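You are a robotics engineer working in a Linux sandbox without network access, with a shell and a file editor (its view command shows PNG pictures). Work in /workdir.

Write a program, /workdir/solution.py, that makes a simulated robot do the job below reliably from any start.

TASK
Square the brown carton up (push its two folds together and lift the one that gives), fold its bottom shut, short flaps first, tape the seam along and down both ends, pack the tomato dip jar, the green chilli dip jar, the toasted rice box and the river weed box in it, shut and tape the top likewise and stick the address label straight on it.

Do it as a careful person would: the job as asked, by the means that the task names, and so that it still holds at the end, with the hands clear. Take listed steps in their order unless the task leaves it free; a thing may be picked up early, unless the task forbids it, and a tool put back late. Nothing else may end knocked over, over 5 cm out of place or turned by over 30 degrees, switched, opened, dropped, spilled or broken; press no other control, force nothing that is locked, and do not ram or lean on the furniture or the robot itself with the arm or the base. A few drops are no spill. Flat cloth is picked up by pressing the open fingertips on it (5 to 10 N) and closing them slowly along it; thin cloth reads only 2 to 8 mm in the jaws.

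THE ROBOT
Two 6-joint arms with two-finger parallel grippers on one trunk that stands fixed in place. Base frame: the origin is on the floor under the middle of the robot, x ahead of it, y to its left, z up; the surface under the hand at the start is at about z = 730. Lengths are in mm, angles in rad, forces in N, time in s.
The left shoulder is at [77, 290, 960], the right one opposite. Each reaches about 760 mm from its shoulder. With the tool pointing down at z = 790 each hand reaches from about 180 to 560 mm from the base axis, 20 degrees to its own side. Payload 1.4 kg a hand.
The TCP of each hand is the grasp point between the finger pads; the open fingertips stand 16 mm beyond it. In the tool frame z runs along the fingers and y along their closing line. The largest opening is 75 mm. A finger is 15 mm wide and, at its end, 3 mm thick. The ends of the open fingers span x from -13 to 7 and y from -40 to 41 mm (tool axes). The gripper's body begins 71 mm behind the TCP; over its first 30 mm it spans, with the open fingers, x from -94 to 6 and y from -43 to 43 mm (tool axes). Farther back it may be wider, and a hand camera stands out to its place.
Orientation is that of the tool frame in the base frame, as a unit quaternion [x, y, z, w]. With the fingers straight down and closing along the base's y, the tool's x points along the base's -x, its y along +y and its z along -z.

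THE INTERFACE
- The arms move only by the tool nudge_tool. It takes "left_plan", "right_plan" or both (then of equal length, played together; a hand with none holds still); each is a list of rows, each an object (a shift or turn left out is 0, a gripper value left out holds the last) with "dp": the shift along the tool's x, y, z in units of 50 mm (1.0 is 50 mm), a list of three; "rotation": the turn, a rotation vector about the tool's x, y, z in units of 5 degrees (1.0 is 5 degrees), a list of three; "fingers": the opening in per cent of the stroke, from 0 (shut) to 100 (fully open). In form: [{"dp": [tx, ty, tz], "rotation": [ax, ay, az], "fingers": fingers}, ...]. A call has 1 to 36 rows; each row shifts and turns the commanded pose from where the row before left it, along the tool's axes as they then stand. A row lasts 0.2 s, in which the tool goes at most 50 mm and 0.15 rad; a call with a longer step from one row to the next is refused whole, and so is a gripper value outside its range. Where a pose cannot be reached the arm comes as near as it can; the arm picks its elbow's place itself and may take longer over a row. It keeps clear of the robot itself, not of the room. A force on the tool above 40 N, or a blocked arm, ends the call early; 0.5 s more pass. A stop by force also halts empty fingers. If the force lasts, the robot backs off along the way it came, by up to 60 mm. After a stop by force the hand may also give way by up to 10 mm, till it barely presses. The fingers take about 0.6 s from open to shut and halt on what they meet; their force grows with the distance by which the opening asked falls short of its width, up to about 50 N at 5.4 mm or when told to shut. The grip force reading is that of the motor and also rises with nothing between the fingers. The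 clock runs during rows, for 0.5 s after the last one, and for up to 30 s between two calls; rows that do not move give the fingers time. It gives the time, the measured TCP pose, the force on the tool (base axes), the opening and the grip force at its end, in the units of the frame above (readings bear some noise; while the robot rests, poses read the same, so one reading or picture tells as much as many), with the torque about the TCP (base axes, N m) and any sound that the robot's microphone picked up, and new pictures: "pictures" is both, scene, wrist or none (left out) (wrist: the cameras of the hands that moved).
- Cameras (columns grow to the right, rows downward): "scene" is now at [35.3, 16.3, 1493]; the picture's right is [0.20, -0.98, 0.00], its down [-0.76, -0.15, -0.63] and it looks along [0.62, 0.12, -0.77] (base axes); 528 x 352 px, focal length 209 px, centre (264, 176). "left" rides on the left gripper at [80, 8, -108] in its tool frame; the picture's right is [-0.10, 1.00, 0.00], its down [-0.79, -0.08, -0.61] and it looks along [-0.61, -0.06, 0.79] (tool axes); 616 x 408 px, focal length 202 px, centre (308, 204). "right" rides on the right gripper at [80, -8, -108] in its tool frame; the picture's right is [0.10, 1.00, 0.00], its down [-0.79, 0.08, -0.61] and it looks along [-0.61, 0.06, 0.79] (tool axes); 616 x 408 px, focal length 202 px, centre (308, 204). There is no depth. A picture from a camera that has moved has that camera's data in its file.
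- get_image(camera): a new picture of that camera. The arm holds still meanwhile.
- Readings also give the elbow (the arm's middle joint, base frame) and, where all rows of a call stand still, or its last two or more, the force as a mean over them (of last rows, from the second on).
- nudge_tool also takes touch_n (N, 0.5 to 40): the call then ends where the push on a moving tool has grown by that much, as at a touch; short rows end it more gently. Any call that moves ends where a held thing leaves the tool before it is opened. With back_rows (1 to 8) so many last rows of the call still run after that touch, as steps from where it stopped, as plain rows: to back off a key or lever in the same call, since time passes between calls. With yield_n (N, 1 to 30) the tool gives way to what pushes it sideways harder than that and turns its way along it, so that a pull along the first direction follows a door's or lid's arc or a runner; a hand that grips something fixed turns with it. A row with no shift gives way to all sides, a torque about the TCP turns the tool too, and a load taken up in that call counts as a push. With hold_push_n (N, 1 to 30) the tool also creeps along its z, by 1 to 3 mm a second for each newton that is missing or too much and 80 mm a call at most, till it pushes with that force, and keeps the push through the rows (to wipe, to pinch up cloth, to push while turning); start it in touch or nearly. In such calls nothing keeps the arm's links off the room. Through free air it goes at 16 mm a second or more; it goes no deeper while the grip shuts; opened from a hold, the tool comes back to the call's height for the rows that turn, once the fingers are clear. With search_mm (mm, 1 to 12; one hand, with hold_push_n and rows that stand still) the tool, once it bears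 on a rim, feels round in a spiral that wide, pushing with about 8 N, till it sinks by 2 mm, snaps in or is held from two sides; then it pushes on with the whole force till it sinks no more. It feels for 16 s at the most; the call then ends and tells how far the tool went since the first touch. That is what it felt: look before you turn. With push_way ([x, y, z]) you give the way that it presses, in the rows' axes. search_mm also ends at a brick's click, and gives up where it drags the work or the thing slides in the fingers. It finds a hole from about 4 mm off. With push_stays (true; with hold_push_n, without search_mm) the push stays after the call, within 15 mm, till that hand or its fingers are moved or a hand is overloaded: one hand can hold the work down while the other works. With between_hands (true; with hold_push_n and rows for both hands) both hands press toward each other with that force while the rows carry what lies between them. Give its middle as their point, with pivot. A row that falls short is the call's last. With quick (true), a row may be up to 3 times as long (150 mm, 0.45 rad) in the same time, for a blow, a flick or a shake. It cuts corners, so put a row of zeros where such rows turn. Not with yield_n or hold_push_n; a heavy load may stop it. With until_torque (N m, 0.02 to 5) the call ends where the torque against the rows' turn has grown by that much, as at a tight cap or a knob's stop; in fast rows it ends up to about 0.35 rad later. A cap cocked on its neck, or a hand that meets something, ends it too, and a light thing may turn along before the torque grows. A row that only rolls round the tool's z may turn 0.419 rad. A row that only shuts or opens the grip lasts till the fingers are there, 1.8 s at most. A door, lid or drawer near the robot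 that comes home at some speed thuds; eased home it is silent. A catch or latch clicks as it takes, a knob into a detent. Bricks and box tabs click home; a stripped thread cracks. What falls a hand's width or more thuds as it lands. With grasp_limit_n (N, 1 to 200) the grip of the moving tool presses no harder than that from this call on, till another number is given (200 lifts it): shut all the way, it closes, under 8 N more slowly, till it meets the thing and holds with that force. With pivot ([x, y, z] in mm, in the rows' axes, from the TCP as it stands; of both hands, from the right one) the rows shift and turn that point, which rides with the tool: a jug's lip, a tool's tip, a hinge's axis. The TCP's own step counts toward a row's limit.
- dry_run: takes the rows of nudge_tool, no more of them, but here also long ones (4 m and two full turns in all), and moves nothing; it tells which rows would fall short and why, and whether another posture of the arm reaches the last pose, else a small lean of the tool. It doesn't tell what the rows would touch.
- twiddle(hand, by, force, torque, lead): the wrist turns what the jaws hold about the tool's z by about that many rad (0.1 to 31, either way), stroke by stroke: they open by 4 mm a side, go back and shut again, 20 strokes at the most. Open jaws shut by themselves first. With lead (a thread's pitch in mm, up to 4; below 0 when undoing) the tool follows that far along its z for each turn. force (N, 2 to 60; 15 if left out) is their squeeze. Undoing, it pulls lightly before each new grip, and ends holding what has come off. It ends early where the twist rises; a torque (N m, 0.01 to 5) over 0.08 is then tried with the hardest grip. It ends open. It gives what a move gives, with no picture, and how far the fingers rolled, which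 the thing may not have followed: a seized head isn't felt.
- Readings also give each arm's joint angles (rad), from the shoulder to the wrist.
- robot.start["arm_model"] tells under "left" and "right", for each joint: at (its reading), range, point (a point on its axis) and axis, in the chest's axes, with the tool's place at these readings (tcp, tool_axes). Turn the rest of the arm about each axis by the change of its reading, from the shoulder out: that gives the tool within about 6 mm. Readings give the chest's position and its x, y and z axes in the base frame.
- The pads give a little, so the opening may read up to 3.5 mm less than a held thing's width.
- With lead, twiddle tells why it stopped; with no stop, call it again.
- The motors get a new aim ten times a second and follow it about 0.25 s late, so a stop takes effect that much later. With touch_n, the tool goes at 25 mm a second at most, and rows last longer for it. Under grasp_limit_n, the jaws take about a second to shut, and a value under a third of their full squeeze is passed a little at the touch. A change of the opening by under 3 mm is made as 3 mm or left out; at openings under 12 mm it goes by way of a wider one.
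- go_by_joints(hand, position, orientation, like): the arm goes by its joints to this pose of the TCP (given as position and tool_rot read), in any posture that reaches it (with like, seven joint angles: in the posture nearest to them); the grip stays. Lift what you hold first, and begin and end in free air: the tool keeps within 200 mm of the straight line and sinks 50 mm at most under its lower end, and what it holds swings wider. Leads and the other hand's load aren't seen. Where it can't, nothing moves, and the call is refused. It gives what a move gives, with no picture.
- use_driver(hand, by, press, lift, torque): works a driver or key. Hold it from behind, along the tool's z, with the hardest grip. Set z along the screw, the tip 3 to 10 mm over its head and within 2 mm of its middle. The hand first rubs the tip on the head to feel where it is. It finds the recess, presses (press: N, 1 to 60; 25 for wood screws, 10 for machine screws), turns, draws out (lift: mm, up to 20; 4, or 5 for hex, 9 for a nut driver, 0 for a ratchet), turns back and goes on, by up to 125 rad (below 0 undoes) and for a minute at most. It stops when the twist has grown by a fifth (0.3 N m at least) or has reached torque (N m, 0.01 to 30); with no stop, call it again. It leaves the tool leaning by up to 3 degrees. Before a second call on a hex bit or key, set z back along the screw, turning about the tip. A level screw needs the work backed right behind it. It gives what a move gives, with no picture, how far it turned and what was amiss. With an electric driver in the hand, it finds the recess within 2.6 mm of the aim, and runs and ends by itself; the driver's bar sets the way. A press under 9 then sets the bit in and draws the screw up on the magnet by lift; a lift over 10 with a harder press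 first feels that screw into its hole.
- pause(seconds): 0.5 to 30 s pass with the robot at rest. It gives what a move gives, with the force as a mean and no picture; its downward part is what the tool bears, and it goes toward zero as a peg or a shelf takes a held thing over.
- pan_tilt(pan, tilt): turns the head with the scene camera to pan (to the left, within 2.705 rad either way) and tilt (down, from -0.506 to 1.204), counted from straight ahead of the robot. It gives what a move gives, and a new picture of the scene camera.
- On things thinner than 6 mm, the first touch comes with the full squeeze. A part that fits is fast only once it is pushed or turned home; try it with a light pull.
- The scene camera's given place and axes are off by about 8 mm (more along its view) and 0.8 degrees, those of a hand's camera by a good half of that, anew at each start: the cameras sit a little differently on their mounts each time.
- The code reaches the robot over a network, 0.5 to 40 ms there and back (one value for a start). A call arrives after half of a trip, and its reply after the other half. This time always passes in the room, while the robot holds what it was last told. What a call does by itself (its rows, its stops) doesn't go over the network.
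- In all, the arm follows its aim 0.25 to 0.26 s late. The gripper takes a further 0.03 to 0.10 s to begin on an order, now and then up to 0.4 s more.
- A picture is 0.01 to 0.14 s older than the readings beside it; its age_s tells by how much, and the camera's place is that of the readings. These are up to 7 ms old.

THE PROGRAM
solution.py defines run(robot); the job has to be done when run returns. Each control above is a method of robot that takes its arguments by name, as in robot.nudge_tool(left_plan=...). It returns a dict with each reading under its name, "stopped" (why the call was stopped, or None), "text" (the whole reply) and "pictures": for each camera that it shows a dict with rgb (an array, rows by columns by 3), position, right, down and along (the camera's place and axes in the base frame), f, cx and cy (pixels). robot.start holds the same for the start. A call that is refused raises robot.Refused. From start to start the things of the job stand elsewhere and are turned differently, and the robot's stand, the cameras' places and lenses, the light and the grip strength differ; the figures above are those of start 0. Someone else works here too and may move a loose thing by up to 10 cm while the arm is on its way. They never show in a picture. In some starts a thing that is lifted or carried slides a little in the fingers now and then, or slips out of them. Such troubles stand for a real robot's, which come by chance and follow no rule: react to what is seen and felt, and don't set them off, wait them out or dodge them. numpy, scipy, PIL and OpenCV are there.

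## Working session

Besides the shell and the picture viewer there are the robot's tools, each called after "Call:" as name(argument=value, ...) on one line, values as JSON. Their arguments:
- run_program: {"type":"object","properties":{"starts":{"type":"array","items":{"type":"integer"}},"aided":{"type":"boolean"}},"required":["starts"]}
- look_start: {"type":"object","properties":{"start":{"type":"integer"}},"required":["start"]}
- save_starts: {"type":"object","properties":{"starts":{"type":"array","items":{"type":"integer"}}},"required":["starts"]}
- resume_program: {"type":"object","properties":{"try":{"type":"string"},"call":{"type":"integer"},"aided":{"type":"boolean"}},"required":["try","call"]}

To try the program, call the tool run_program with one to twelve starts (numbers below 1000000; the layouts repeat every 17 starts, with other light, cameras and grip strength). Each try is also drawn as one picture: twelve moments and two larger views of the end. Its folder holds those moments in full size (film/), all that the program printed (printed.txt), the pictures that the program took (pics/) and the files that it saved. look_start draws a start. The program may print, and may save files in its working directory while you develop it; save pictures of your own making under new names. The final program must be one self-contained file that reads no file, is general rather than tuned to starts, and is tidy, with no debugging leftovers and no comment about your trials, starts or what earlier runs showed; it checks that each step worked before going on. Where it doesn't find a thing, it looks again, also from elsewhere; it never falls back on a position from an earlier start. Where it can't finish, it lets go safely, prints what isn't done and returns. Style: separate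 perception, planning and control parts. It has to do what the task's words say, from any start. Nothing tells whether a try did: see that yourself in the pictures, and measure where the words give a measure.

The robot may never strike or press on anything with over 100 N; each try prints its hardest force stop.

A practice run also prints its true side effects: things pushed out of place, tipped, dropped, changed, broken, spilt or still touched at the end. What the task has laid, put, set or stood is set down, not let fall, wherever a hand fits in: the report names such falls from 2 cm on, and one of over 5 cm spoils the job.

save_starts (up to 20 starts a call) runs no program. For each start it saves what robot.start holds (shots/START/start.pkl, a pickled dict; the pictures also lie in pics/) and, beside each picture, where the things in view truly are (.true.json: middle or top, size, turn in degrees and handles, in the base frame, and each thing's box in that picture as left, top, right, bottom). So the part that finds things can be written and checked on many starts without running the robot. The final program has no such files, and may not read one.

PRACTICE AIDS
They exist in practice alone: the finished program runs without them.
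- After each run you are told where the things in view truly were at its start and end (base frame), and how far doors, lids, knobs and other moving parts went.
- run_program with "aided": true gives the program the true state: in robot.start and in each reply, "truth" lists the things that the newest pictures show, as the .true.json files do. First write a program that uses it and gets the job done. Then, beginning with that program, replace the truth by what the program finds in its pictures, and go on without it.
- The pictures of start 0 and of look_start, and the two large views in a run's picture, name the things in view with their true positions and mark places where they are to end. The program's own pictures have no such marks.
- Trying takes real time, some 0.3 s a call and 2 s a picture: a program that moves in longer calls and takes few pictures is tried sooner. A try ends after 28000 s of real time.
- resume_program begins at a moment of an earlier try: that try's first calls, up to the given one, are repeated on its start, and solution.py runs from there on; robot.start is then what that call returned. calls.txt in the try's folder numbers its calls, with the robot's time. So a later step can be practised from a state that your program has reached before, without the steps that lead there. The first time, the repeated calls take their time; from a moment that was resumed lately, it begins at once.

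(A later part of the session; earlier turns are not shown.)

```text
truly, at the end (base frame, mm): brown carton middle [549.0, -93.0, 780.0], turned -51.0 degrees; tomato dip jar middle [475.0, -57.0, 770.0], turned -147.0 degrees; address label middle [513.0, -131.0, 830.0], turned -140.0 degrees; black die middle [466.0, 440.0, 742.0], turned -90.0 degrees; brass die middle [466.0, 360.0, 742.0], turned -90.0 degrees; copper die middle [466.0, 280.0, 742.0], turned -90.0 degrees; wing nut middle [561.0, 440.0, 740.0], turned -90.0 degrees; wing nut middle [561.0, 365.0, 740.0], turned -90.0 degrees; noodle press base middle [518.0, 630.0, 818.0], turned -90.0 degrees; hand wheel middle [561.0, 280.0, 737.0], turned -90.0 degrees
truly, parts that move: brown carton left bottom flap turns from 90 (shut) to 0 (open) degrees: 0 at the start, 0 to 105.2 on the way, 89.7 at the end; brown carton front bottom flap turns from 90 (shut) to 0 (open) degrees: 0 at the start, -2.6 to 90.3 on the way, 90 at the end; brown carton left wall turns from 90 (shut) to 0 (open) degrees: 2 at the start, 2 to 135 on the way, 88.5 at the end; brown carton back bottom flap turns from 90 (shut) to 0 (open) degrees: 0 at the start, -28.2 to 90.3 on the way, 90 at the end; brown carton back wall turns from 90 (shut) to 0 (open) degrees: 178 at the start, 45 to 178 on the way, 91.5 at the end; brown carton left top flap turns from 90 (shut) to 0 (open) degrees: 0 at the start, 0 to 101 on the way, 89.9 at the end; brown carton front top flap turns from 90 (shut) to 0 (open) degrees: 0 at the start, -9.5 to 90.3 on the way, 90.2 at the end; brown carton back top flap turns from 90 (shut) to 0 (open) degrees: 0 at the start, -1.4 to 90.3 on the way, 89.8 at the end
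The carton is packed, taped and labelled.

start 1016: the program ran to its end; ended at 1580 s after 1190 calls; force stops 1, the hardest at 40 N; side effects: none; picture: runs/129_start1016/film.png
truly, at the start (base frame, mm): tomato dip jar middle [510.0, 81.0, 763.0], turned -78.0 degrees; brown carton inside top [530.0, -128.0, 808.0], turned -127.0 degrees; green chilli dip jar middle [425.0, 62.0, 763.0], turned -164.0 degrees; toasted rice box middle [575.0, 175.0, 750.0], turned -55.0 degrees; river weed box middle [416.0, 167.0, 747.0], turned -154.0 degrees; address label middle [732.0, 130.0, 805.0], turned -88.0 degrees; brown carton back bottom flap middle [405.0, -222.0, 741.0], turned to 0.0 degrees (shut 90.0, open 0.0); brown carton right bottom flap middle [390.0, -248.0, 734.0], turned to -0.0 degrees (shut 90.0, open 0.0); black die middle [516.0, 440.0, 742.0], turned -90.0 degrees; brass die middle [516.0, 360.0, 742.0], turned -90.0 degrees; brown carton back wall middle [475.0, -273.0, 741.0], turned to 178.0 degrees (shut 90.0, open 0.0); brown carton front bottom flap middle [495.0, -101.0, 732.0], turned to 0.0 degrees (shut 90.0, open 0.0); brown carton left bottom flap middle [516.0, -79.0, 738.0], turned to 0.0 degrees (shut 90.0, open 0.0); copper die middle [516.0, 280.0, 742.0], turned -90.0 degrees; brown carton left wall middle [582.0, -128.0, 738.0], turned to 2.0 degrees (shut 90.0, open 0.0); brown carton back top flap middle [544.0, -324.0, 741.0], turned to 0.0 degrees (shut 90.0, open 0.0)
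truly, at the end (base frame, mm): brown carton middle [556.0, -92.0, 780.0], turned -49.0 degrees; address label middle [520.0, -123.0, 830.0], turned -140.0 degrees; black die middle [516.0, 440.0, 742.0], turned -90.0 degrees; brass die middle [516.0, 360.0, 742.0], turned -90.0 degrees; copper die middle [516.0, 280.0, 742.0], turned -90.0 degrees
truly, parts that move: brown carton back bottom flap turns from 90 (shut) to 0 (open) degrees: 0 at the start, -26.1 to 90.3 on the way, 90 at the end; brown carton right bottom flap turns from 90 (shut) to 0 (open) degrees: -0 at the start, -0 to 155.6 on the way, 89.7 at the end; brown carton back wall turns from 90 (shut) to 0 (open) degrees: 178 at the start, 45 to 178 on the way, 91.2 at the end; brown carton front bottom flap turns from 90 (shut) to 0 (open) degrees: 0 at the start, -2 to 90.3 on the way, 90 at the end; brown carton left bottom flap turns from 90 (shut) to 0 (open) degrees: 0 at the start, 0 to 105.5 on the way, 89.7 at the end; brown carton left wall turns from 90 (shut) to 0 (open) degrees: 2 at the start, 2 to 135 on the way, 88.8 at the end; brown carton back top flap turns from 90 (shut) to 0 (open) degrees: 0 at the start, -0.2 to 90.3 on the way, 89.9 at the end; brown carton front top flap turns from 90 (shut) to 0 (open) degrees: 0 at the start, -9.2 to 90.3 on the way, 90.2 at the end
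Trouble with the step 'square the carton up': a move ended early: stopped in row 4 (left hand): the force on the tool passed its limit at 40 N (the readings are from after the stop); the commanded pose is now the measured one
Trouble with the step 'pack the tomato dip jar': a move ended early: stopped in row 5 (left hand): the held thing left the tool; the commanded pose is now the measured one
The carton is packed, taped and labelled.

start 1017: the program ran to its end; ended at 1562 s after 1150 calls; force stops 0; side effects: none; picture: runs/129_start1017/film.png
truly, at the start (base frame, mm): tomato dip jar middle [422.0, 52.0, 763.0], turned 105.0 degrees; brown carton inside top [573.0, -68.0, 808.0], turned -177.0 degrees; green chilli dip jar middle [386.0, 187.0, 763.0], turned -35.0 degrees; toasted rice box middle [510.0, 74.0, 750.0], turned -90.0 degrees; river weed box middle [500.0, 178.0, 747.0], turned 92.0 degrees; address label middle [660.0, 124.0, 805.0], turned -90.0 degrees; brown carton right wall middle [396.0, -121.0, 734.0], turned to 2.0 degrees (shut 90.0, open 0.0); brown carton back wall middle [426.0, -119.0, 741.0], turned to 178.0 degrees (shut 90.0, open 0.0); brown carton right top flap middle [401.0, -203.0, 734.0], turned to -0.0 degrees (shut 90.0, open 0.0); brown carton right bottom flap middle [391.0, -39.0, 734.0], turned to -0.0 degrees (shut 90.0, open 0.0); brown carton back top flap middle [431.0, -206.0, 741.0], turned to 0.0 degrees (shut 90.0, open 0.0); brown carton back bottom flap middle [421.0, -33.0, 741.0], turned to 0.0 degrees (shut 90.0, open 0.0); copper die middle [466.0, 280.0, 742.0], turned -90.0 degrees; brown carton front top flap middle [581.0, -197.0, 732.0], turned to 0.0 degrees (shut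 90.0, open 0.0); brown carton front bottom flap middle [571.0, -24.0, 732.0], turned to 0.0 degrees (shut 90.0, open 0.0); brass die middle [466.0, 360.0, 742.0], turned -90.0 degrees
truly, at the end (base frame, mm): brown carton middle [555.0, -92.0, 780.0], turned -49.0 degrees; tomato dip jar middle [481.0, -57.0, 770.0], turned 94.0 degrees; address label middle [522.0, -132.0, 831.0], turned -138.0 degrees; black die middle [466.0, 440.0, 742.0], turned -90.0 degrees; brass die middle [466.0, 360.0, 742.0], turned -90.0 degrees; copper die middle [466.0, 280.0, 742.0], turned -90.0 degrees; wing nut middle [561.0, 440.0, 740.0], turned -90.0 degrees; wing nut middle [561.0, 365.0, 740.0], turned -90.0 degrees; noodle press base middle [518.0, 630.0, 818.0], turned -90.0 degrees; hand wheel middle [561.0, 280.0, 737.0], turned -90.0 degrees
truly, parts that move: brown carton right wall turns from 90 (shut) to 0 (open) degrees: 2 at the start, 2 to 135 on the way, 89.9 at the end; brown carton back wall turns from 90 (shut) to 0 (open) degrees: 178 at the start, 45 to 178 on the way, 90.1 at the end; brown carton right top flap turns from 90 (shut) to 0 (open) degrees: -0 at the start, -5.3 to 159.8 on the way, 89.9 at the end; brown carton right bottom flap turns from 90 (shut) to 0 (open) degrees: -0 at the start, -0.5 to 146.6 on the way, 89.7 at the end; brown carton back top flap turns from 90 (shut) to 0 (open) degrees: 0 at the start, -7.3 to 90.3 on the way, 89.9 at the end; brown carton back bottom flap turns from 90 (shut) to 0 (open) degrees: 0 at the start, -21.3 to 90.3 on the way, 90 at the end; brown carton front top flap turns from 90 (shut) to 0 (open) degrees: 0 at the start, -14.2 to 90.3 on the way, 90.2 at the end; brown carton front bottom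 flap turns from 90 (shut) to 0 (open) degrees: 0 at the start, -3 to 90.3 on the way, 90 at the end
Trouble with the step 'pack the green chilli dip jar': the grip missed the green chilli dip jar
The carton is packed, taped and labelled.

start 1018: the program ran to its end; ended at 1674 s after 1238 calls; force stops 0; side effects: none; picture: runs/129_start1018/film.png
truly, at the start (base frame, mm): brown carton middle [477.0, -26.0, 732.0], turned -79.0 degrees; tomato dip jar middle [382.0, 130.0, 763.0], turned 93.0 degrees; brown carton inside top [436.0, -34.0, 808.0], turned -79.0 degrees; green chilli dip jar middle [363.0, 212.0, 763.0], turned -86.0 degrees; toasted rice box middle [481.0, 161.0, 750.0], turned -149.0 degrees; river weed box middle [275.0, 272.0, 747.0], turned -158.0 degrees; address label middle [641.0, 170.0, 805.0], turned -91.0 degrees; brown carton front bottom flap middle [392.0, -42.0, 732.0], turned to 0.0 degrees (shut 90.0, open 0.0); brown carton left bottom flap middle [390.0, -12.0, 738.0], turned to 0.0 degrees (shut 90.0, open 0.0); copper die middle [416.0, 330.0, 742.0], turned -90.0 degrees; brown carton back bottom flap middle [420.0, -189.0, 741.0], turned to 0.0 degrees (shut 90.0, open 0.0); brown carton left wall middle [471.0, 4.0, 738.0], turned to 2.0 degrees (shut 90.0, open 0.0); brass die middle [416.0, 410.0, 742.0], turned -90.0 degrees; brown carton back wall middle [505.0, -173.0, 741.0], turned to 178.0 degrees (shut 90.0, open 0.0); hand wheel middle [511.0, 330.0, 737.0], turned -90.0 degrees; brown carton left top flap middle [552.0, 19.0, 738.0], turned to 0.0 degrees (shut 90.0, open 0.0)
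truly, at the end (base frame, mm): brown carton middle [553.0, -94.0, 780.0], turned -50.0 degrees; tomato dip jar middle [478.0, -58.0, 770.0], turned 76.0 degrees; address label middle [514.0, -124.0, 830.0], turned -141.0 degrees; brass die middle [416.0, 410.0, 742.0], turned -90.0 degrees; black die middle [416.0, 490.0, 742.0], turned -90.0 degrees; copper die middle [416.0, 330.0, 742.0], turned -90.0 degrees; wing nut middle [511.0, 415.0, 740.0], turned -90.0 degrees; wing nut middle [511.0, 490.0, 740.0], turned -90.0 degrees; hand wheel middle [511.0, 330.0, 737.0], turned -90.0 degrees; noodle press base middle [468.0, 680.0, 818.0], turned -90.0 degrees; press spindle middle [621.0, 370.0, 780.0], turned -90.0 degrees
truly, parts that move: brown carton front bottom flap turns from 90 (shut) to 0 (open) degrees: 0 at the start, -3.5 to 90.3 on the way, 90 at the end; brown carton left bottom flap turns from 90 (shut) to 0 (open) degrees: 0 at the start, 0 to 100.6 on the way, 89.7 at the end; brown carton back bottom flap turns from 90 (shut) to 0 (open) degrees: 0 at the start, -27.4 to 90.3 on the way, 90 at the end; brown carton left wall turns from 90 (shut) to 0 (open) degrees: 2 at the start, 2 to 135 on the way, 89.4 at the end; brown carton back wall turns from 90 (shut) to 0 (open) degrees: 178 at the start, 45 to 178 on the way, 90.6 at the end; brown carton left top flap turns from 90 (shut) to 0 (open) degrees: 0 at the start, -0.9 to 102.2 on the way, 89.9 at the end; brown carton back top flap turns from 90 (shut) to 0 (open) degrees: 0 at the start, -1.1 to 90.3 on the way, 90 at the end; brown carton front top flap turns from 90 (shut) to 0 (open) degrees: 0 at the start, -9 to 90.3 on the way, 90.2 at the end
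Trouble with the step 'tape its bottom': the tape on the bottom has a gap
The carton is packed, taped and labelled.

start 1019: the program ran to its end; ended at 930 s after 657 calls; force stops 0; side effects: none; picture: runs/129_start1019/film.png
truly, at the start (base frame, mm): brown carton middle [408.0, -150.0, 732.0], turned -17.0 degrees; tomato dip jar middle [337.0, 76.0, 763.0], turned -86.0 degrees; brown carton inside top [396.0, -190.0, 808.0], turned -17.0 degrees; green chilli dip jar middle [309.0, 157.0, 763.0], turned -64.0 degrees; toasted rice box middle [473.0, 57.0, 750.0], turned -95.0 degrees; river weed box middle [435.0, 154.0, 747.0], turned -101.0 degrees; address label middle [611.0, 111.0, 805.0], turned -91.0 degrees; black die middle [416.0, 440.0, 742.0], turned -90.0 degrees; brass die middle [416.0, 360.0, 742.0], turned -90.0 degrees; brown carton left bottom flap middle [356.0, -220.0, 738.0], turned to 0.0 degrees (shut 90.0, open 0.0); brown carton left wall middle [379.0, -141.0, 738.0], turned to 2.0 degrees (shut 90.0, open 0.0); brown carton front bottom flap middle [383.0, -232.0, 732.0], turned to 0.0 degrees (shut 90.0, open 0.0); brown carton left top flap middle [403.0, -62.0, 738.0], turned to 0.0 degrees (shut 90.0, open 0.0); copper die middle [416.0, 280.0, 742.0], turned -90.0 degrees; brown carton front top flap middle [433.0, -67.0, 732.0], turned to 0.0 degrees (shut 90.0, open 0.0); wing nut middle [511.0, 440.0, 740.0], turned -90.0 degrees
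truly, at the end (base frame, mm): brown carton middle [431.0, -189.0, 854.0], turned -49.0 degrees; tomato dip jar middle [284.0, -179.0, 763.0], turned -146.0 degrees; brown carton inside top [489.0, -139.0, 896.0], turned -49.0 degrees; green chilli dip jar middle [299.0, 90.0, 763.0], turned -64.0 degrees; toasted rice box middle [311.0, 166.0, 750.0], turned 178.0 degrees; river weed box middle [317.0, -29.0, 747.0], turned -71.0 degrees; address label middle [611.0, 111.0, 805.0], turned -91.0 degrees; black die middle [416.0, 440.0, 742.0], turned -90.0 degrees; brass die middle [416.0, 360.0, 742.0], turned -90.0 degrees; copper die middle [416.0, 280.0, 742.0], turned -90.0 degrees; wing nut middle [511.0, 440.0, 740.0], turned -90.0 degrees; wing nut middle [511.0, 365.0, 740.0], turned -90.0 degrees; noodle press base middle [468.0, 630.0, 818.0], turned -90.0 degrees; hand wheel middle [511.0, 280.0, 737.0], turned -90.0 degrees
truly, parts that move: brown carton left bottom flap turns from 90 (shut) to 0 (open) degrees: 0 at the start, 0 to 99.9 on the way, 86.7 at the end; brown carton left wall turns from 90 (shut) to 0 (open) degrees: 2 at the start, 2 to 135 on the way, 89.9 at the end; brown carton front bottom flap turns from 90 (shut) to 0 (open) degrees: 0 at the start, -3.1 to 0.9 on the way, 0.6 at the end; brown carton left top flap turns from 90 (shut) to 0 (open) degrees: 0 at the start, 0 to 0.4 on the way, 0.1 at the end; brown carton front top flap turns from 90 (shut) to 0 (open) degrees: 0 at the start, -1.5 to 3.1 on the way, -0.3 at the end; brown carton back wall turns from 90 (shut) to 0 (open) degrees: 178 at the start, 45 to 178 on the way, 90.1 at the end; brown carton back bottom flap turns from 90 (shut) to 0 (open) degrees: 0 at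 the start, -27.7 to 90.3 on the way, 48 at the end; brown carton back top flap turns from 90 (shut) to 0 (open) degrees: 0 at the start, 0 to 2.7 on the way, 1.4 at the end
Trouble with the step 'fold its bottom': a move ended early: stopped in row 15 (left hand): the arm was blocked; the commanded pose is now the measured one
Trouble with the step 'fold its bottom': a move ended early: stopped in row 11 (left hand): the arm was blocked; the commanded pose is now the measured one
Trouble with the step 'fold its bottom': a move ended early: stopped in row 11 (left hand): the arm was blocked; the commanded pose is now the measured one
Trouble with the step 'fold its bottom': a move ended early: stopped in row 11 (left hand): the arm was blocked; the commanded pose is now the measured one
Trouble with the step 'fold its bottom': a move ended early: stopped in row 11 (left hand): the arm was blocked; the commanded pose is now the measured one
Trouble with the step 'fold its bottom': a move ended early: stopped in row 11 (left hand): the arm was blocked; the commanded pose is now the measured one
Trouble with the step 'fold its bottom': a move ended early: stopped in row 11 (left hand): the arm was blocked; the commanded pose is now the measured one
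Trouble with the step 'fold its bottom': a move ended early: stopped in row 11 (left hand): the arm was blocked; the commanded pose is now the measured one
Not done: fold its bottom; tape its bottom; turn it over; pack the tomato dip jar; pack the green chilli dip jar; pack the toasted rice box; pack the river weed box; fold its top; tape its top; lay the label on it; press the label on.

start 1020: the program ran to its end; ended at 1519 s after 1113 calls; force stops 0; side effects: none; picture: runs/129_start1020/film.png
truly, at the start (base frame, mm): tomato dip jar middle [304.0, 63.0, 763.0], turned -94.0 degrees; brown carton inside top [417.0, -109.0, 808.0], turned -115.0 degrees; green chilli dip jar middle [357.0, 173.0, 763.0], turned 62.0 degrees; toasted rice box middle [507.0, 48.0, 750.0], turned -45.0 degrees; river weed box middle [459.0, 160.0, 747.0], turned -69.0 degrees; address label middle [656.0, 137.0, 805.0], turned -94.0 degrees; brown carton front bottom flap middle [377.0, -90.0, 732.0], turned to 0.0 degrees (shut 90.0, open 0.0); brown carton left bottom flap middle [393.0, -64.0, 738.0], turned to 0.0 degrees (shut 90.0, open 0.0); brown carton back bottom flap middle [313.0, -225.0, 741.0], turned to 0.0 degrees (shut 90.0, open 0.0); brown carton left wall middle [468.0, -100.0, 738.0], turned to 2.0 degrees (shut 90.0, open 0.0); brown carton back wall middle [391.0, -262.0, 741.0], turned to 178.0 degrees (shut 90.0, open 0.0); copper die middle [416.0, 280.0, 742.0], turned -90.0 degrees; brown carton left top flap middle [542.0, -135.0, 738.0], turned to 0.0 degrees (shut 90.0, open 0.0); brown carton front top flap middle [533.0, -164.0, 732.0], turned to 0.0 degrees (shut 90.0, open 0.0); brown carton back top flap middle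 [468.0, -299.0, 741.0], turned to 0.0 degrees (shut 90.0, open 0.0); brass die middle [416.0, 360.0, 742.0], turned -90.0 degrees
truly, at the end (base frame, mm): brown carton middle [558.0, -91.0, 780.0], turned -51.0 degrees; tomato dip jar middle [488.0, -60.0, 770.0], turned 90.0 degrees; address label middle [521.0, -120.0, 830.0], turned -141.0 degrees; black die middle [416.0, 440.0, 742.0], turned -90.0 degrees; brass die middle [416.0, 360.0, 742.0], turned -90.0 degrees; copper die middle [416.0, 280.0, 742.0], turned -90.0 degrees; wing nut middle [511.0, 440.0, 740.0], turned -90.0 degrees; wing nut middle [511.0, 365.0, 740.0], turned -90.0 degrees; noodle press base middle [468.0, 630.0, 818.0], turned -90.0 degrees; hand wheel middle [511.0, 280.0, 737.0], turned -90.0 degrees
truly, parts that move: brown carton front bottom flap turns from 90 (shut) to 0 (open) degrees: 0 at the start, -3.2 to 90.3 on the way, 90 at the end; brown carton left bottom flap turns from 90 (shut) to 0 (open) degrees: 0 at the start, 0 to 106.7 on the way, 89.7 at the end; brown carton back bottom flap turns from 90 (shut) to 0 (open) degrees: 0 at the start, -21.1 to 90.3 on the way, 90 at the end; brown carton left wall turns from 90 (shut) to 0 (open) degrees: 2 at the start, 2 to 135 on the way, 89.7 at the end; brown carton back wall turns from 90 (shut) to 0 (open) degrees: 178 at the start, 45 to 178 on the way, 90.3 at the end; brown carton left top flap turns from 90 (shut) to 0 (open) degrees: 0 at the start, -1.4 to 98.3 on the way, 89.8 at the end; brown carton front top flap turns from 90 (shut) to 0 (open) degrees: 0 at the start, -9.9 to 90.3 on the way, 90.2 at the end; brown carton back top flap turns from 90 (shut) to 0 (open) degrees: 0 at the start, -0.9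 to 90.3 on the way, 89.9 at the end
Trouble with the step 'square the carton up': a move ended early: stopped in row 8 (left hand): the held thing left the tool; the commanded pose is now the measured one
Trouble with the step 'square the carton up': the grip missed the toasted rice box
Trouble with the step 'pack the toasted rice box': no way was found to take the toasted rice box
The carton is packed, taped and labelled.

start 1021: the program ran to its end; ended at 1549 s after 1154 calls; force stops 0; side effects: none; picture: runs/129_start1021/film.png
truly, at the start (base frame, mm): brown carton middle [456.0, -158.0, 732.0], turned -71.0 degrees; tomato dip jar middle [393.0, 34.0, 763.0], turned -55.0 degrees; brown carton inside top [416.0, -172.0, 808.0], turned -71.0 degrees; green chilli dip jar middle [379.0, 140.0, 763.0], turned -137.0 degrees; toasted rice box middle [542.0, 31.0, 750.0], turned -97.0 degrees; river weed box middle [504.0, 117.0, 747.0], turned -79.0 degrees; address label middle [646.0, 74.0, 805.0], turned -97.0 degrees; brown carton left bottom flap middle [368.0, -156.0, 738.0], turned to 0.0 degrees (shut 90.0, open 0.0); brown carton front bottom flap middle [375.0, -186.0, 732.0], turned to 0.0 degrees (shut 90.0, open 0.0); brown carton left wall middle [446.0, -129.0, 738.0], turned to 2.0 degrees (shut 90.0, open 0.0); brown carton back bottom flap middle [424.0, -328.0, 741.0], turned to 0.0 degrees (shut 90.0, open 0.0); brown carton back wall middle [505.0, -299.0, 741.0], turned to 178.0 degrees (shut 90.0, open 0.0); black die middle [466.0, 390.0, 742.0], turned -90.0 degrees; brown carton left top flap middle [524.0, -102.0, 738.0], turned to 0.0 degrees (shut 90.0, open 0.0); brown carton front top flap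 middle [538.0, -129.0, 732.0], turned to 0.0 degrees (shut 90.0, open 0.0); brass die middle [466.0, 310.0, 742.0], turned -90.0 degrees
truly, at the end (base frame, mm): brown carton middle [555.0, -90.0, 780.0], turned -51.0 degrees; address label middle [517.0, -120.0, 830.0], turned -141.0 degrees; black die middle [466.0, 390.0, 742.0], turned -90.0 degrees; brass die middle [466.0, 310.0, 742.0], turned -90.0 degrees; copper die middle [466.0, 230.0, 742.0], turned -90.0 degrees; noodle press base middle [518.0, 580.0, 818.0], turned -90.0 degrees; wing nut middle [561.0, 390.0, 740.0], turned -90.0 degrees; wing nut middle [561.0, 315.0, 740.0], turned -90.0 degrees
truly, parts that move: brown carton left bottom flap turns from 90 (shut) to 0 (open) degrees: 0 at the start, 0 to 104.5 on the way, 89.7 at the end; brown carton front bottom flap turns from 90 (shut) to 0 (open) degrees: 0 at the start, -2 to 90.3 on the way, 90 at the end; brown carton left wall turns from 90 (shut) to 0 (open) degrees: 2 at the start, 2 to 135 on the way, 89.9 at the end; brown carton back bottom flap turns from 90 (shut) to 0 (open) degrees: 0 at the start, -27.2 to 90.3 on the way, 90 at the end; brown carton back wall turns from 90 (shut) to 0 (open) degrees: 178 at the start, 45 to 178 on the way, 90.1 at the end; brown carton left top flap turns from 90 (shut) to 0 (open) degrees: 0 at the start, 0 to 100.3 on the way, 89.8 at the end; brown carton front top flap turns from 90 (shut) to 0 (open) degrees: 0 at the start, -8.5 to 90.3 on the way, 90.1 at the end; brown carton back top flap turns from 90 (shut) to 0 (open) degrees: 0 at the start, -0.1 to 90.3 on the way, 89.9 at the end
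Trouble with the step 'fold its top': a move ended early: stopped in row 5 (left hand): the arm was blocked; the commanded pose is now the measured one
The carton is packed, taped and labelled.

start 1022: the program ran to its end; ended at 1764 s after 1255 calls; force stops 0; side effects: none; picture: runs/129_start1022/film.png
truly, at the start (base frame, mm): tomato dip jar middle [557.0, 136.0, 763.0], turned 172.0 degrees; brown carton inside top [375.0, -54.0, 808.0], turned -134.0 degrees; green chilli dip jar middle [502.0, 207.0, 763.0], turned -170.0 degrees; toasted rice box middle [480.0, 70.0, 750.0], turned 54.0 degrees; river weed box middle [588.0, 36.0, 747.0], turned -48.0 degrees; address label middle [672.0, -19.0, 805.0], turned -135.0 degrees; brown carton back bottom flap middle [239.0, -130.0, 741.0], turned to 0.0 degrees (shut 90.0, open 0.0); brown carton back wall middle [300.0, -191.0, 741.0], turned to 178.0 degrees (shut 90.0, open 0.0); brown carton front bottom flap middle [344.0, -23.0, 732.0], turned to 0.0 degrees (shut 90.0, open 0.0); brown carton left bottom flap middle [368.0, -4.0, 738.0], turned to 0.0 degrees (shut 90.0, open 0.0); brown carton left wall middle [427.0, -62.0, 738.0], turned to 2.0 degrees (shut 90.0, open 0.0); brown carton back top flap middle [362.0, -251.0, 741.0], turned to 0.0 degrees (shut 90.0, open 0.0); brown carton front top flap middle [467.0, -144.0, 732.0], turned to 0.0 degrees (shut 90.0, open 0.0); brown carton left top flap middle [485.0, -120.0, 738.0], turned to 0.0 degrees (shut 90.0, open 0.0); red tape gun middle [208.0, -338.0, 759.0], turned -38.0 degrees; carton leaflet middle [644.0, -332.0, 863.0], turned -134.0 degrees
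truly, at the end (base frame, mm): brown carton middle [545.0, -79.0, 780.0], turned -52.0 degrees; address label middle [508.0, -112.0, 830.0], turned -142.0 degrees; red tape gun middle [209.0, -344.0, 759.0], turned -38.0 degrees; light switch rocker middle [448.0, -660.0, 1193.0], turned to 7.0 degrees (shut -7.0, open 7.0)
truly, parts that move: brown carton back bottom flap turns from 90 (shut) to 0 (open) degrees: 0 at the start, -13.6 to 90.3 on the way, 90 at the end; brown carton back wall turns from 90 (shut) to 0 (open) degrees: 178 at the start, 45 to 178 on the way, 91.3 at the end; brown carton front bottom flap turns from 90 (shut) to 0 (open) degrees: 0 at the start, -2.1 to 90.3 on the way, 90 at the end; brown carton left bottom flap turns from 90 (shut) to 0 (open) degrees: 0 at the start, 0 to 105.7 on the way, 89.7 at the end; brown carton left wall turns from 90 (shut) to 0 (open) degrees: 2 at the start, 2 to 135 on the way, 88.7 at the end; brown carton back top flap turns from 90 (shut) to 0 (open) degrees: 0 at the start, -1.3 to 90.3 on the way, 89.8 at the end; brown carton front top flap turns from 90 (shut) to 0 (open) degrees: 0 at the start, -7.7 to 90.3 on the way, 90.1 at the end; brown carton left top flap turns from 90 (shut) to 0 (open) degrees: 0 at the start, 0 to 99.2 on the way, 89.8 at the end
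Trouble with the step 'tape its top': no way was found to pinch the carton
Trouble with the step 'tape its top': no way was found to pinch the carton
The carton is packed, taped and labelled.

start 1023: the program ran to its end; ended at 1737 s after 1282 calls; force stops 0; side effects: none; picture: runs/129_start1023/film.png
truly, at the start (base frame, mm): tomato dip jar middle [425.0, 74.0, 763.0], turned -155.0 degrees; brown carton inside top [481.0, -142.0, 808.0], turned -83.0 degrees; green chilli dip jar middle [373.0, 154.0, 763.0], turned 174.0 degrees; toasted rice box middle [674.0, -26.0, 750.0], turned 97.0 degrees; river weed box middle [474.0, 148.0, 747.0], turned -88.0 degrees; address label middle [617.0, 97.0, 805.0], turned -82.0 degrees; brown carton left bottom flap middle [438.0, -117.0, 738.0], turned to 0.0 degrees (shut 90.0, open 0.0); brown carton front bottom flap middle [438.0, -147.0, 732.0], turned to 0.0 degrees (shut 90.0, open 0.0); brown carton left wall middle [520.0, -107.0, 738.0], turned to 2.0 degrees (shut 90.0, open 0.0); brown carton back bottom flap middle [455.0, -296.0, 741.0], turned to 0.0 degrees (shut 90.0, open 0.0); copper die middle [466.0, 280.0, 742.0], turned -90.0 degrees; brown carton back wall middle [541.0, -286.0, 741.0], turned to 178.0 degrees (shut 90.0, open 0.0); brown carton left top flap middle [602.0, -97.0, 738.0], turned to 0.0 degrees (shut 90.0, open 0.0); brass die middle [466.0, 360.0, 742.0], turned -90.0 degrees; brown carton front top flap middle [609.0, -127.0, 732.0], turned to 0.0 degrees (shut 90.0, open 0.0); hand wheel middle [561.0, 280.0, 737.0], turned -90.0 degrees
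truly, at the end (base frame, mm): brown carton middle [550.0, -87.0, 780.0], turned -50.0 degrees; address label middle [514.0, -113.0, 830.0], turned -139.0 degrees; black die middle [466.0, 440.0, 742.0], turned -90.0 degrees; brass die middle [466.0, 360.0, 742.0], turned -90.0 degrees; copper die middle [466.0, 280.0, 742.0], turned -90.0 degrees; wing nut middle [561.0, 440.0, 740.0], turned -90.0 degrees; wing nut middle [561.0, 365.0, 740.0], turned -90.0 degrees; noodle press base middle [518.0, 630.0, 818.0], turned -90.0 degrees; hand wheel middle [561.0, 280.0, 737.0], turned -90.0 degrees
truly, parts that move: brown carton left bottom flap turns from 90 (shut) to 0 (open) degrees: 0 at the start, 0 to 99.8 on the way, 89.7 at the end; brown carton front bottom flap turns from 90 (shut) to 0 (open) degrees: 0 at the start, -2.6 to 90.3 on the way, 90 at the end; brown carton left wall turns from 90 (shut) to 0 (open) degrees: 2 at the start, 2 to 135 on the way, 88.9 at the end; brown carton back bottom flap turns from 90 (shut) to 0 (open) degrees: 0 at the start, -25.8 to 90.3 on the way, 90 at the end; brown carton back wall turns from 90 (shut) to 0 (open) degrees: 178 at the start, 45 to 178 on the way, 91.1 at the end; brown carton left top flap turns from 90 (shut) to 0 (open) degrees: 0 at the start, 0 to 99.8 on the way, 89.8 at the end; brown carton front top flap turns from 90 (shut) to 0 (open) degrees: 0 at the start, -10 to 90.3 on the way, 90.2 at the end; brown carton back top flap turns from 90 (shut) to 0 (open) degrees: 0 at the start, -1.4 to 90.3 on the way, 89.8 at the end
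Trouble with the step 'tape its top': the roller left its way
The carton is packed, taped and labelled.
```

```bash
cd /workdir; ls runs/129_start1019 runs/129_start1019/film; ls runs/129_start1019/pics | wc -l; grep -n "blocked" runs/129_start1019/calls.txt | cut -c1-300 | head; tail -5 runs/129_start1019/calls.txt | cut -c1-300; python -c "
from PIL import Image
print(Image.open('runs/129_start1019/film.png').size)"
```

```text
runs/129_start1019:
calls.txt
film
film.png
pics
printed.txt
solution.py

runs/129_start1019/film:
00_0s.png
01_145s.png
02_293s.png
03_489s.png
04_631s.png
05_727s.png
06_761s.png
07_812s.png
08_860s.png
09_893s.png
10_909s.png
11_930s.png
298
653 925.6 s nudge_tool
654 925.6 s get_image
655 925.7 s get_image
656 928.8 s nudge_tool
657 929.5 s nudge_tool
(1280, 1000)
```

View /workdir/runs/129_start1019/film.png

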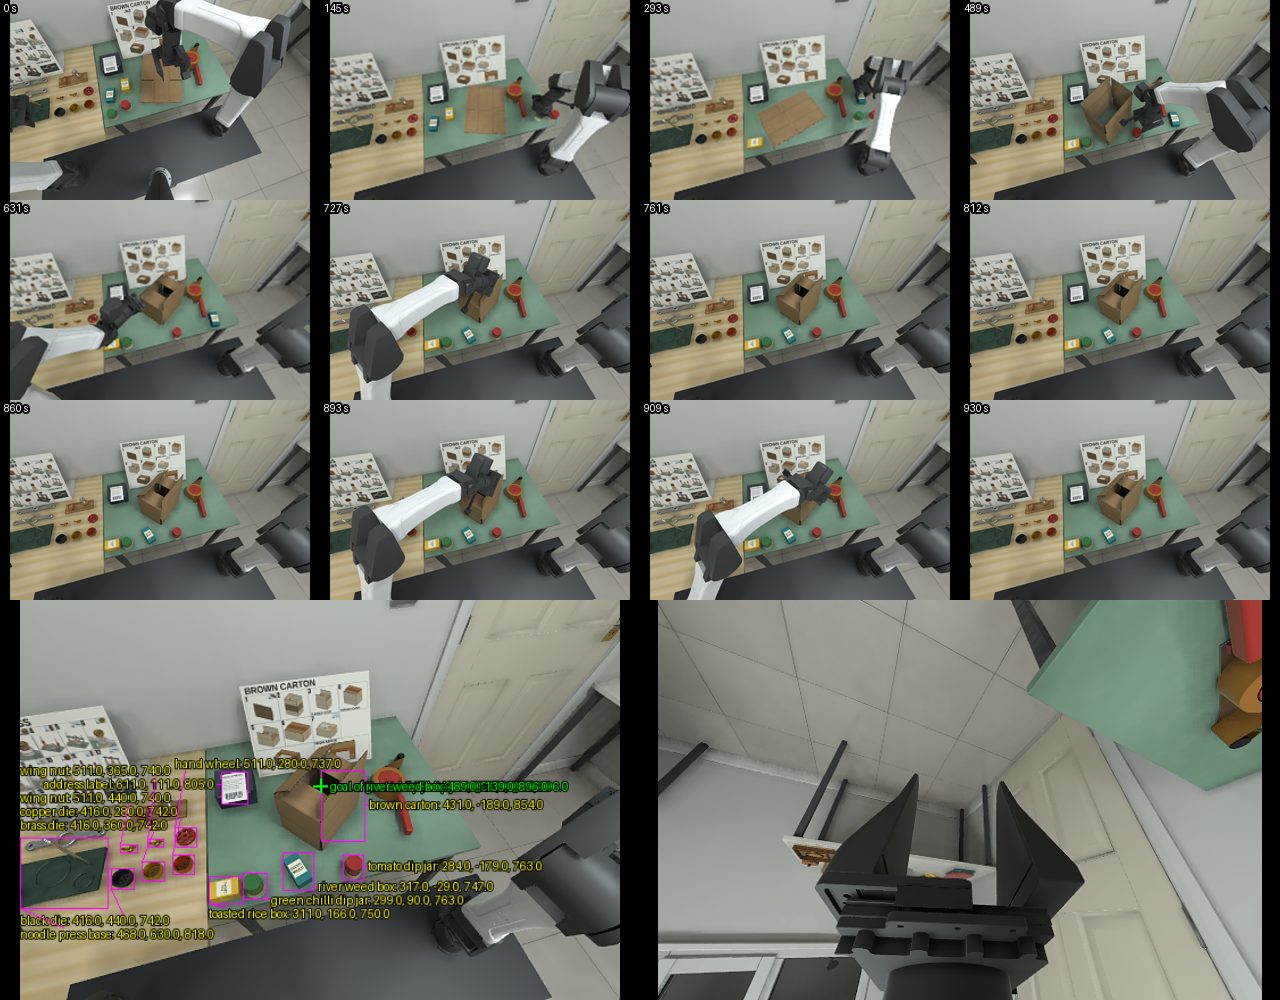

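```bash
cd /workdir; cat src/36_closing.py; cat src/40_control.py
```

```text
class Fold:
    """Shut fingertips on the face of a short flap, at some place along its hinge."""
    TIP = FINGER[:4].mean(0)

    def __init__(self, wall, end, along, R):
        self.wall, self.end, self.along, self.R = wall, end, along, R

    def pose(self, carton, angle, gap=0):
        """The tool's pose with the flap at an angle."""
        flap = carton.flap(self.wall, self.end, angle)
        depth = (apply(np.swapaxes(self.R, -1, -2), flap.R[:, 2]) @ (FINGER[:4] - self.TIP).T).max(-1)
        place = np.broadcast_arrays(self.along, np.interp(angle, (90, 135), (55, 64)), -Carton.CARD / 2 - depth - gap)
        return tip_pose(flap(np.stack(place, -1)), self.R, self.TIP)


class ClosingPlanner(Planner):
    """Plans the folding and the taping of the carton's upper end."""
    RIGHTED, CREASED, HELD_DOWN, OVERBENT, TUCKED, TURNED = 20.0, 92.0, 97.0, 146.0, 48.0, 69.0
    HOVER = 15.0

    def leftward(self, wall, end):
        """The sign of the way to the left along a long flap."""
        carton = self.world["carton"]
        return -np.sign(carton.flap(wall, end).R[:, 0] @ carton.pose.R[:, 0])

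    def flap_aims(self, arm, wall, end, alongs):
        """Places along a flap, which count away from the robot or to the right, with tool turns and their costs."""
        carton = self.world["carton"]
        along, pitch, swing, roll = grid(alongs, range(-6, 61, 6), range(-36, 37, 6), range(-120, 121, 15))
        flap, away = carton.flap(wall, end, 0), carton.flap(Carton.long_walls(end)[0], end, 0).R[:, 2]
        R = down(heading(flap.p - arm.model.chain.base), pitch) @ rx(swing) @ rz(roll)
        cost = 0.5 * (1 + R[:, 2, 2]) + np.abs(roll) / 900 + np.abs(along - alongs[0]) / 100
        return np.sign(flap.R[:, 0] @ (away + carton.pose.R[:, 0])) * along, R, cost

    def bent_demand(self, arm, wall, end, angle, poses):
        """A hand's fingers may touch a flap at an angle, and nothing else. Short flaps give way under a long one."""
        covered = {(short, end): 135 for short in ("left", "right") if wall in Carton.long_walls(end)}
        carton = self.world["carton"].folded({(wall, end): angle, **covered})
        panels = {key: panel.placed(carton.pose) for key, panel in carton.panels().items()}
        other = self.other(arm)
        space = self.space(arm, 0, skip=[carton.name], other=other.balls() if other.busy else None)
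        space.near = [panels.pop((wall, end))]
        space.solids += panels.values()
        return Demand(space, [poses], 10, 0.2)

    def crease(self, wall, end):
        """A hand, and the flat end of its fingertips across the edge of a flap, which they take down by weight alone."""
        carton, options = self.world["carton"], []
        inward = carton.flap(wall, end, 0).R[:, 2]
        long = ((self.right, (30, 50, 70, 85)), (self.left, (0, -30, -50, -70)))
        for arm, alongs in long if wall in Carton.long_walls(end) else ((self.right, (0, 12, 24, 36)),):
            along, R, cost = self.flap_aims(arm, wall, end, alongs)
            cost += 4 * (R[:, :, 1] @ inward) ** 2 + 6 * R[:, 2, 0] ** 2
            touch = Touch(np.column_stack([along, 0 * along + Carton.FLAP, 0 * along - Carton.CARD / 2]), R, Fold.TIP)
            angles = np.linspace(carton.flaps[wall, end], self.CREASED, 4)
            demands = [self.bent_demand(arm, wall, end, angle, touch.pose(carton.flap(wall, end, angle), height * Z))
                       for angle, height in zip(angles, (self.HOVER + 3, 0, 0, 0))]
            options += [(score, arm, Touch(touch.point[row], R[row], touch.tip)) for row, score in ranked(demands, cost)]
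        return best_of(options, f"crease the {wall} flap")

    def fold(self, wall, end, target, alongs):
        """How the right hand pushes a creased flap further. If it is to hold it, it leaves room for turning the far flap."""
        carton, far = self.world["carton"], Carton.long_walls(end)[1]
        along, R, cost = self.flap_aims(self.right, wall, end, alongs)
        folds = Fold(wall, end, along, R)
        demands = [self.bent_demand(self.right, wall, end, angle, folds.pose(carton, angle))
                   for angle in np.linspace(carton.flaps[wall, end], target, 5)]
        for angle in (20, self.TUCKED) * (target == self.HELD_DOWN):
            turned = carton.folded({(far, end): angle})
            space = Space(self.right.model, 0, [turned.panels()[far, end].placed(carton.pose)],
                          other=self.left.balls([turned.flap(far, end) * self.left.holds[1].pose]))
            demands.append(Demand(space, [folds.pose(carton, target)], 10, 0.2))
        row = choose(f"fold the {wall} flap", demands, cost)
        return Fold(wall, end, along[row], R[row])

    def righting(self, wall, end):
        """A hold on a flap that leans outward, by which to bend it back."""
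        carton, options = self.world["carton"], []
        along, slant, flip = grid((-40, -20, 0, 20, 40), range(-70, 71, 10), (0, 180))
        grips = self.flap_grips(along, slant, flip, 58)
        way = [carton.flap(wall, end, angle) * grips for angle in (None, 0, self.RIGHTED)]
        for arm in (self.left, self.right):
            space = self.space(arm, 24, skip=[carton.name], other=None)
            space.solids += [panel.placed(carton.pose) for key, panel in carton.panels().items() if key != (wall, end)]
            demands = [Demand(self.space(arm, 40, other=None), [way[0].backed(65), way[0]], 6, 0.15),
                       Demand(space, way + [way[1].backed(65)], 10, 0.15)]
            options += [(score, Hold(arm, grips[row], 40, 65)) for row, score in ranked(demands, np.abs(along) / 200 + np.abs(slant) / 500)]
        return best_of(options, f"bend the {wall} flap back")[0]

    def flap_turn(self, wall, end):
        """The left hand's hold on the left end of a long flap, by which it turns the flap down."""
        carton = self.world["carton"].folded({("left", end): 60})
        slant, flip = grid(range(60, 91, 5), (0, 180))
        grips = self.flap_grips(self.leftward(wall, end) * 91, -self.leftward(wall, end) * slant, flip, 47)
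        way = [carton.flap(wall, end, angle) * grips for angle in (None, 42, self.TURNED)]
        demands = [Demand(self.space(self.left, 30, put=[carton], other=None), [way[0].backed(55), way[0]], 6, 0.15),
                   Demand(self.space(self.left, 20, skip=[carton.name], other=None), way + [way[1].backed(55)], 10, 0.15)]
        return Hold(self.left, grips[choose("turn a long flap down", demands, np.abs(slant - 85) / 60)], 30, 55)


# ======================================================================
# Control
# ======================================================================

class Arm:
    """One arm's state: what it was told, and where it truly is."""

    def __init__(self, name, start):
        self.name = name
        chain = Chain(name, start["arm_model"][name])
        reading = self.reading(start)
        self.model = ArmModel(chain, reading.inverse() * View(name, start["pictures"][name]).given)
        self.read(start)
        self.fingers = 100 * min(1, self.width / 75)
        self.load, self.held, self.holds = (0.0, np.zeros(3)), None, None
        self.forget_command()

    def reading(self, reply):
        rotation = Rotation.from_quat(reply[self.name + "_tool_rot"]).as_matrix()
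        return Pose(reply[self.name + "_position"], rotation)

    def read(self, reply):
        chain = self.model.chain
        q = np.array(reply[self.name + "_joint angles"])[chain.JOINTS]
        self.read_pose = self.reading(reply)
        self.q_read = q + np.clip(chain.inverse(self.read_pose)[0] - q, -0.001, 0.001)
        self.force = np.array(reply[self.name + "_ft_force"], float)
        self.width = reply[self.name + "_grip_width"]

    def forget_command(self):
        """Take the arm's present place for its command."""
        self.command, self.q_command = self.read_pose, self.q_read
        self.q_goal = self.model.true_joints(self.q_read)
        self.lead, self.push = np.zeros(6), np.zeros(3)
        self.trim, self.adrift, self.told_fingers = np.zeros(6), True, None

    def take(self, thing, hold):
        """Note that the hand holds a thing, both being where they are now."""
        hold.pose = thing.pose.inverse() * self.pose
        self.holds, self.held = (thing, hold), thing.balls(self.pose)
        self.load = (thing.WEIGHT, hold.pose.local(thing.BALANCE))

    def unload(self):
        """Note that the held thing's weight rests on something else."""
        self.load, self.trim = (0.0, np.zeros(3)), np.zeros(6)

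    @property
    def lost_hold(self):
        return self.holds is not None and abs(self.width - self.holds[0].GIRTH) > 10

    def carrying(self, q):
        """How far the joints must lead to bear what the hand holds."""
        weight, at = self.load
        return self.model.lead(q, weight * Z, at) if weight else 0

    @property
    def q_flexed(self):
        """The read joints, with the links' flex under the present load."""
        model = self.model
        load = (self.q_command - self.q_read) * model.STIFFNESS
        load -= np.clip(load, -0.04 * model.STIFFNESS ** 0.6, 0.04 * model.STIFFNESS ** 0.6)
        return self.q_read + model.sag(self.q_read) - load * model.FLEX

    @property
    def q(self):
        return self.q_flexed + self.model.calibration[:6]

    @property
    def pose(self):
        return self.model.forward(self.q)

    @property
    def goal(self):
        return self.model.forward(self.q_goal)

    @property
    def busy(self):
        return self.holds is not None or bool(self.push.any())

    @property
    def opening(self):
        """The opening that the fingers have, or will have."""
        return max(self.width, 0.75 * self.fingers)

    def balls(self, poses=None, opening=None):
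        """The balls that fill the arm at its goal, or at each of some poses."""
        q = self.q_goal if poses is None else self.model.inverse(Pose.stack(poses))[0]
        return body_balls(self.model, q, self.opening if opening is None else opening, self.held)

    def error(self, at=FINGERTIP):
        """The force that would bring a point of the tool to its goal."""
        return self.model.stiffness(self.q, at) @ (self.goal(at) - self.pose(at))

    def lead_of(self, push, at):
        """How far the command must lead the tool to exert a force."""
        return norm(np.linalg.solve(self.model.stiffness(self.q, at), push))

    @property
    def lag(self):
        """From where the tool is to where it should be."""
        return self.goal.p - self.pose.p


class Go:
    """A waypoint: a pose or joint angles, the opening in mm, and a force to exert."""

    def __init__(self, to=None, opening=None, push=None, at=FINGERTIP):
        self.to, self.opening, self.push, self.at = to, opening, push, at


class Rig:
    """Moves the arms in true coordinates and takes calibrated pictures."""

    def __init__(self, robot):
        self.robot = robot
        self.left, self.right = Arm("left", robot.start), Arm("right", robot.start)
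        self.arms = {"left": self.left, "right": self.right}
        self.calibration = Calibration({name: arm.model for name, arm in self.arms.items()})
        self.balances = {name: View(name, picture).balance() for name, picture in robot.start["pictures"].items()}
        self.heard = ""

    def call(self, control, **arguments):
        try:
            reply = getattr(self.robot, control)(**arguments)
        except self.robot.Refused as refusal:
            raise Trouble(f"the robot refused a call: {refusal}") from None
        if "left_position" in reply:
            for arm in self.arms.values():
                arm.read(reply)
        self.heard += "".join(line for line in reply["text"].splitlines() if line.startswith("heard"))
        return reply

    def look(self, camera):
        view = View(camera, self.call("get_image", camera=camera)["pictures"][camera])
        if camera in self.arms:
            view.q, view.opening = self.arms[camera].q_flexed, self.arms[camera].width
        view.pose = self.calibration.camera(view)
        view.cast, view.table_level = self.balances[camera]
        view.blockers = np.vstack([np.column_stack(body_balls(arm.model, arm.q, arm.width, arm.held))
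                                   for arm in self.arms.values()])
        return view

    def move(self, left=None, right=None, speed=150, spin=0.6, rest=0, **options):
        """Lead one or both arms through waypoints together."""
        ways = {arm: way if isinstance(way, list) else [way]
                for arm, way in ((self.left, left), (self.right, right)) if way is not None}
        steps = {arm: [(arm.q_goal, arm.lead, arm.fingers)] for arm in ways}
        for i in range(max(map(len, ways.values()))):
            legs = {arm: way[i] if i < len(way) else Go() for arm, way in ways.items()}
            legs = {arm: leg if isinstance(leg, Go) else Go(leg) for arm, leg in legs.items()}
            count = max(self.rows_needed(arm, steps[arm][-1], leg, speed / 5, spin / 5)
                        for arm, leg in legs.items())
            for arm, leg in legs.items():
                steps[arm] += self.interpolate(arm, steps[arm][-1], leg, count)
                arm.push = arm.push if leg.push is None else leg.push
        steps = {arm: rows[1:] + rows[-1:] * rest for arm, rows in steps.items()}
        for first in range(0, len(next(iter(steps.values()))), 36):
            self.play({arm: rows[first:first + 36] for arm, rows in steps.items()}, options)

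    @staticmethod
    def lead_for(arm, q, leg, lead):
        if leg.push is None:
            return lead
        lead = arm.model.lead(q, leg.push, leg.at)
        return lead / np.maximum(1, arm.model.strain(lead))

    @staticmethod
    def joints_along(arm, q, leg, parts):
        if leg.to is None:
            return np.tile(q, (len(parts), 1))
        if isinstance(leg.to, np.ndarray):
            return q + (leg.to - q) * parts[:, None]
        joints, margin = arm.model.inverse(arm.model.forward(q).towards(leg.to, parts))
        if margin[parts > 0].min() < -0.08:
            raise Trouble(f"the {arm.name} hand cannot reach a place")
        return joints

    def rows_needed(self, arm, before, leg, shift, angle):
        q, lead, _ = before
        parts = np.linspace(0, 1, 9)
        joints = self.joints_along(arm, q, leg, parts)
        joints = joints + lead + (self.lead_for(arm, joints, leg, lead) - lead) * parts[:, None]
        poses = arm.model.forward(joints)
        length, turned = 8 * np.max(poses[:-1].gap(poses[1:]), 1)
        swing = 8 * np.abs(np.diff(joints, axis=0)).max()
        return max(1, int(np.ceil(max(length / shift, turned / angle, swing / 0.25) - 1e-6)))

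    def interpolate(self, arm, before, leg, count):
        q, lead, fingers = before
        if leg.opening is not None:
            fingers = float(np.clip(leg.opening / 0.75, 0, 100))
        parts = np.arange(1, count + 1) / count
        joints = self.joints_along(arm, q, leg, parts)
        leads = lead + (self.lead_for(arm, joints, leg, lead) - lead) * parts[:, None]
        return [(q, lead, fingers) for q, lead in zip(joints, leads)]

    def play(self, steps, options):
        plans, ends = {}, {}
        for arm, rows in steps.items():
            plan, command, fingers, chain = [], arm.command, arm.told_fingers, arm.model.chain
            for q, lead, opening in rows:
                q_command = np.clip(arm.model.read_joints(q) + lead + arm.carrying(q) + arm.trim,
                                    chain.low + 0.003, chain.high - 0.003)
                pose = chain.forward(q_command)
                length, angle = command.gap(pose)
                pose = command.towards(pose, min(1, 49 / (length + 1e-6), 0.148 / (angle + 1e-6)))
                step = command.inverse() * pose
                plan.append({"dp": (step.p / 50).tolist(),
                             "rotation": (np.degrees(log_rot(step.R)) / 5).tolist()})
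                if opening != fingers:
                    plan[-1]["fingers"] = fingers = opening
                command = pose
            plans[arm.name + "_plan"], ends[arm] = plan, (command, q_command, *rows[-1])
        reply = self.call("nudge_tool", **plans, **options)
        shortfalls = [float(mm) + 200 * float(rad) for mm, rad in re.findall(r"short by ([\d.]+) mm and ([\d.]+) rad", reply["text"])]
        for arm, end in ends.items():
            arm.command, arm.q_command, arm.q_goal, arm.lead, arm.fingers = end
            arm.told_fingers, arm.adrift = arm.fingers, arm.adrift or bool(shortfalls)
            if reply["stopped"]:
                arm.forget_command()
        if reply["stopped"]:
            raise Trouble(f"a move ended early: {reply['stopped']}")
        if max(shortfalls, default=0) > 45:
            raise Trouble("a place was out of reach")

    def anchor(self, arm):
        """In free air, give the command as an absolute pose: stops and limits make it drift."""
        arm.trim, arm.adrift = np.zeros(6), False
        arm.q_command = arm.model.read_joints(arm.q_goal) + arm.carrying(arm.q_goal)
        arm.command = arm.model.chain.forward(arm.q_command)
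        reply = self.call("go_by_joints", hand=arm.name, position=arm.command.p.tolist(),
                          orientation=Rotation.from_matrix(arm.command.R).as_quat().tolist(),
                          like=np.insert(arm.q_command, 2, 0).tolist())
        if reply["stopped"]:
            arm.forget_command()
            raise Trouble(f"a move ended early: {reply['stopped']}")

    def settle(self, *arms, within=1.0, tries=3):
        """In free air, make up for friction and load till the tools are at their goals."""
        for _ in range(tries):
            late = [arm for arm in arms if np.linalg.norm(arm.lag) > within]
            if not late:
                return
            for arm in late:
                arm.trim = np.clip(arm.trim + 0.9 * (arm.q_goal - arm.q), -0.2, 0.2)
            self.move(**{arm.name: Go() for arm in late})

    def bear(self, speed=120, **legs):
        """Move tools that rest on something and change their forces, in steps that the robot allows."""
        arms = {self.arms[name]: leg for name, leg in legs.items()}
        before = {arm: (arm.goal, arm.push) for arm in arms}
        steps = max(arm.lead_of(leg.push - arm.push, leg.at) / (26 if arm.lead_of(leg.push, leg.at) < 70 else 13)
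                    for arm, leg in arms.items())
        for part in np.linspace(0, 1, 2 + int(steps))[1:]:
            self.move(speed=speed, **{arm.name: Go(arms[arm].to and pose.towards(arms[arm].to, part), arms[arm].opening,
                                                   push + (arms[arm].push - push) * part, arms[arm].at)
                                      for arm, (pose, push) in before.items()})

    def grip(self, arm, opening, **options):
        self.move(**{arm.name: Go(opening=opening)}, rest=1, **options)
```

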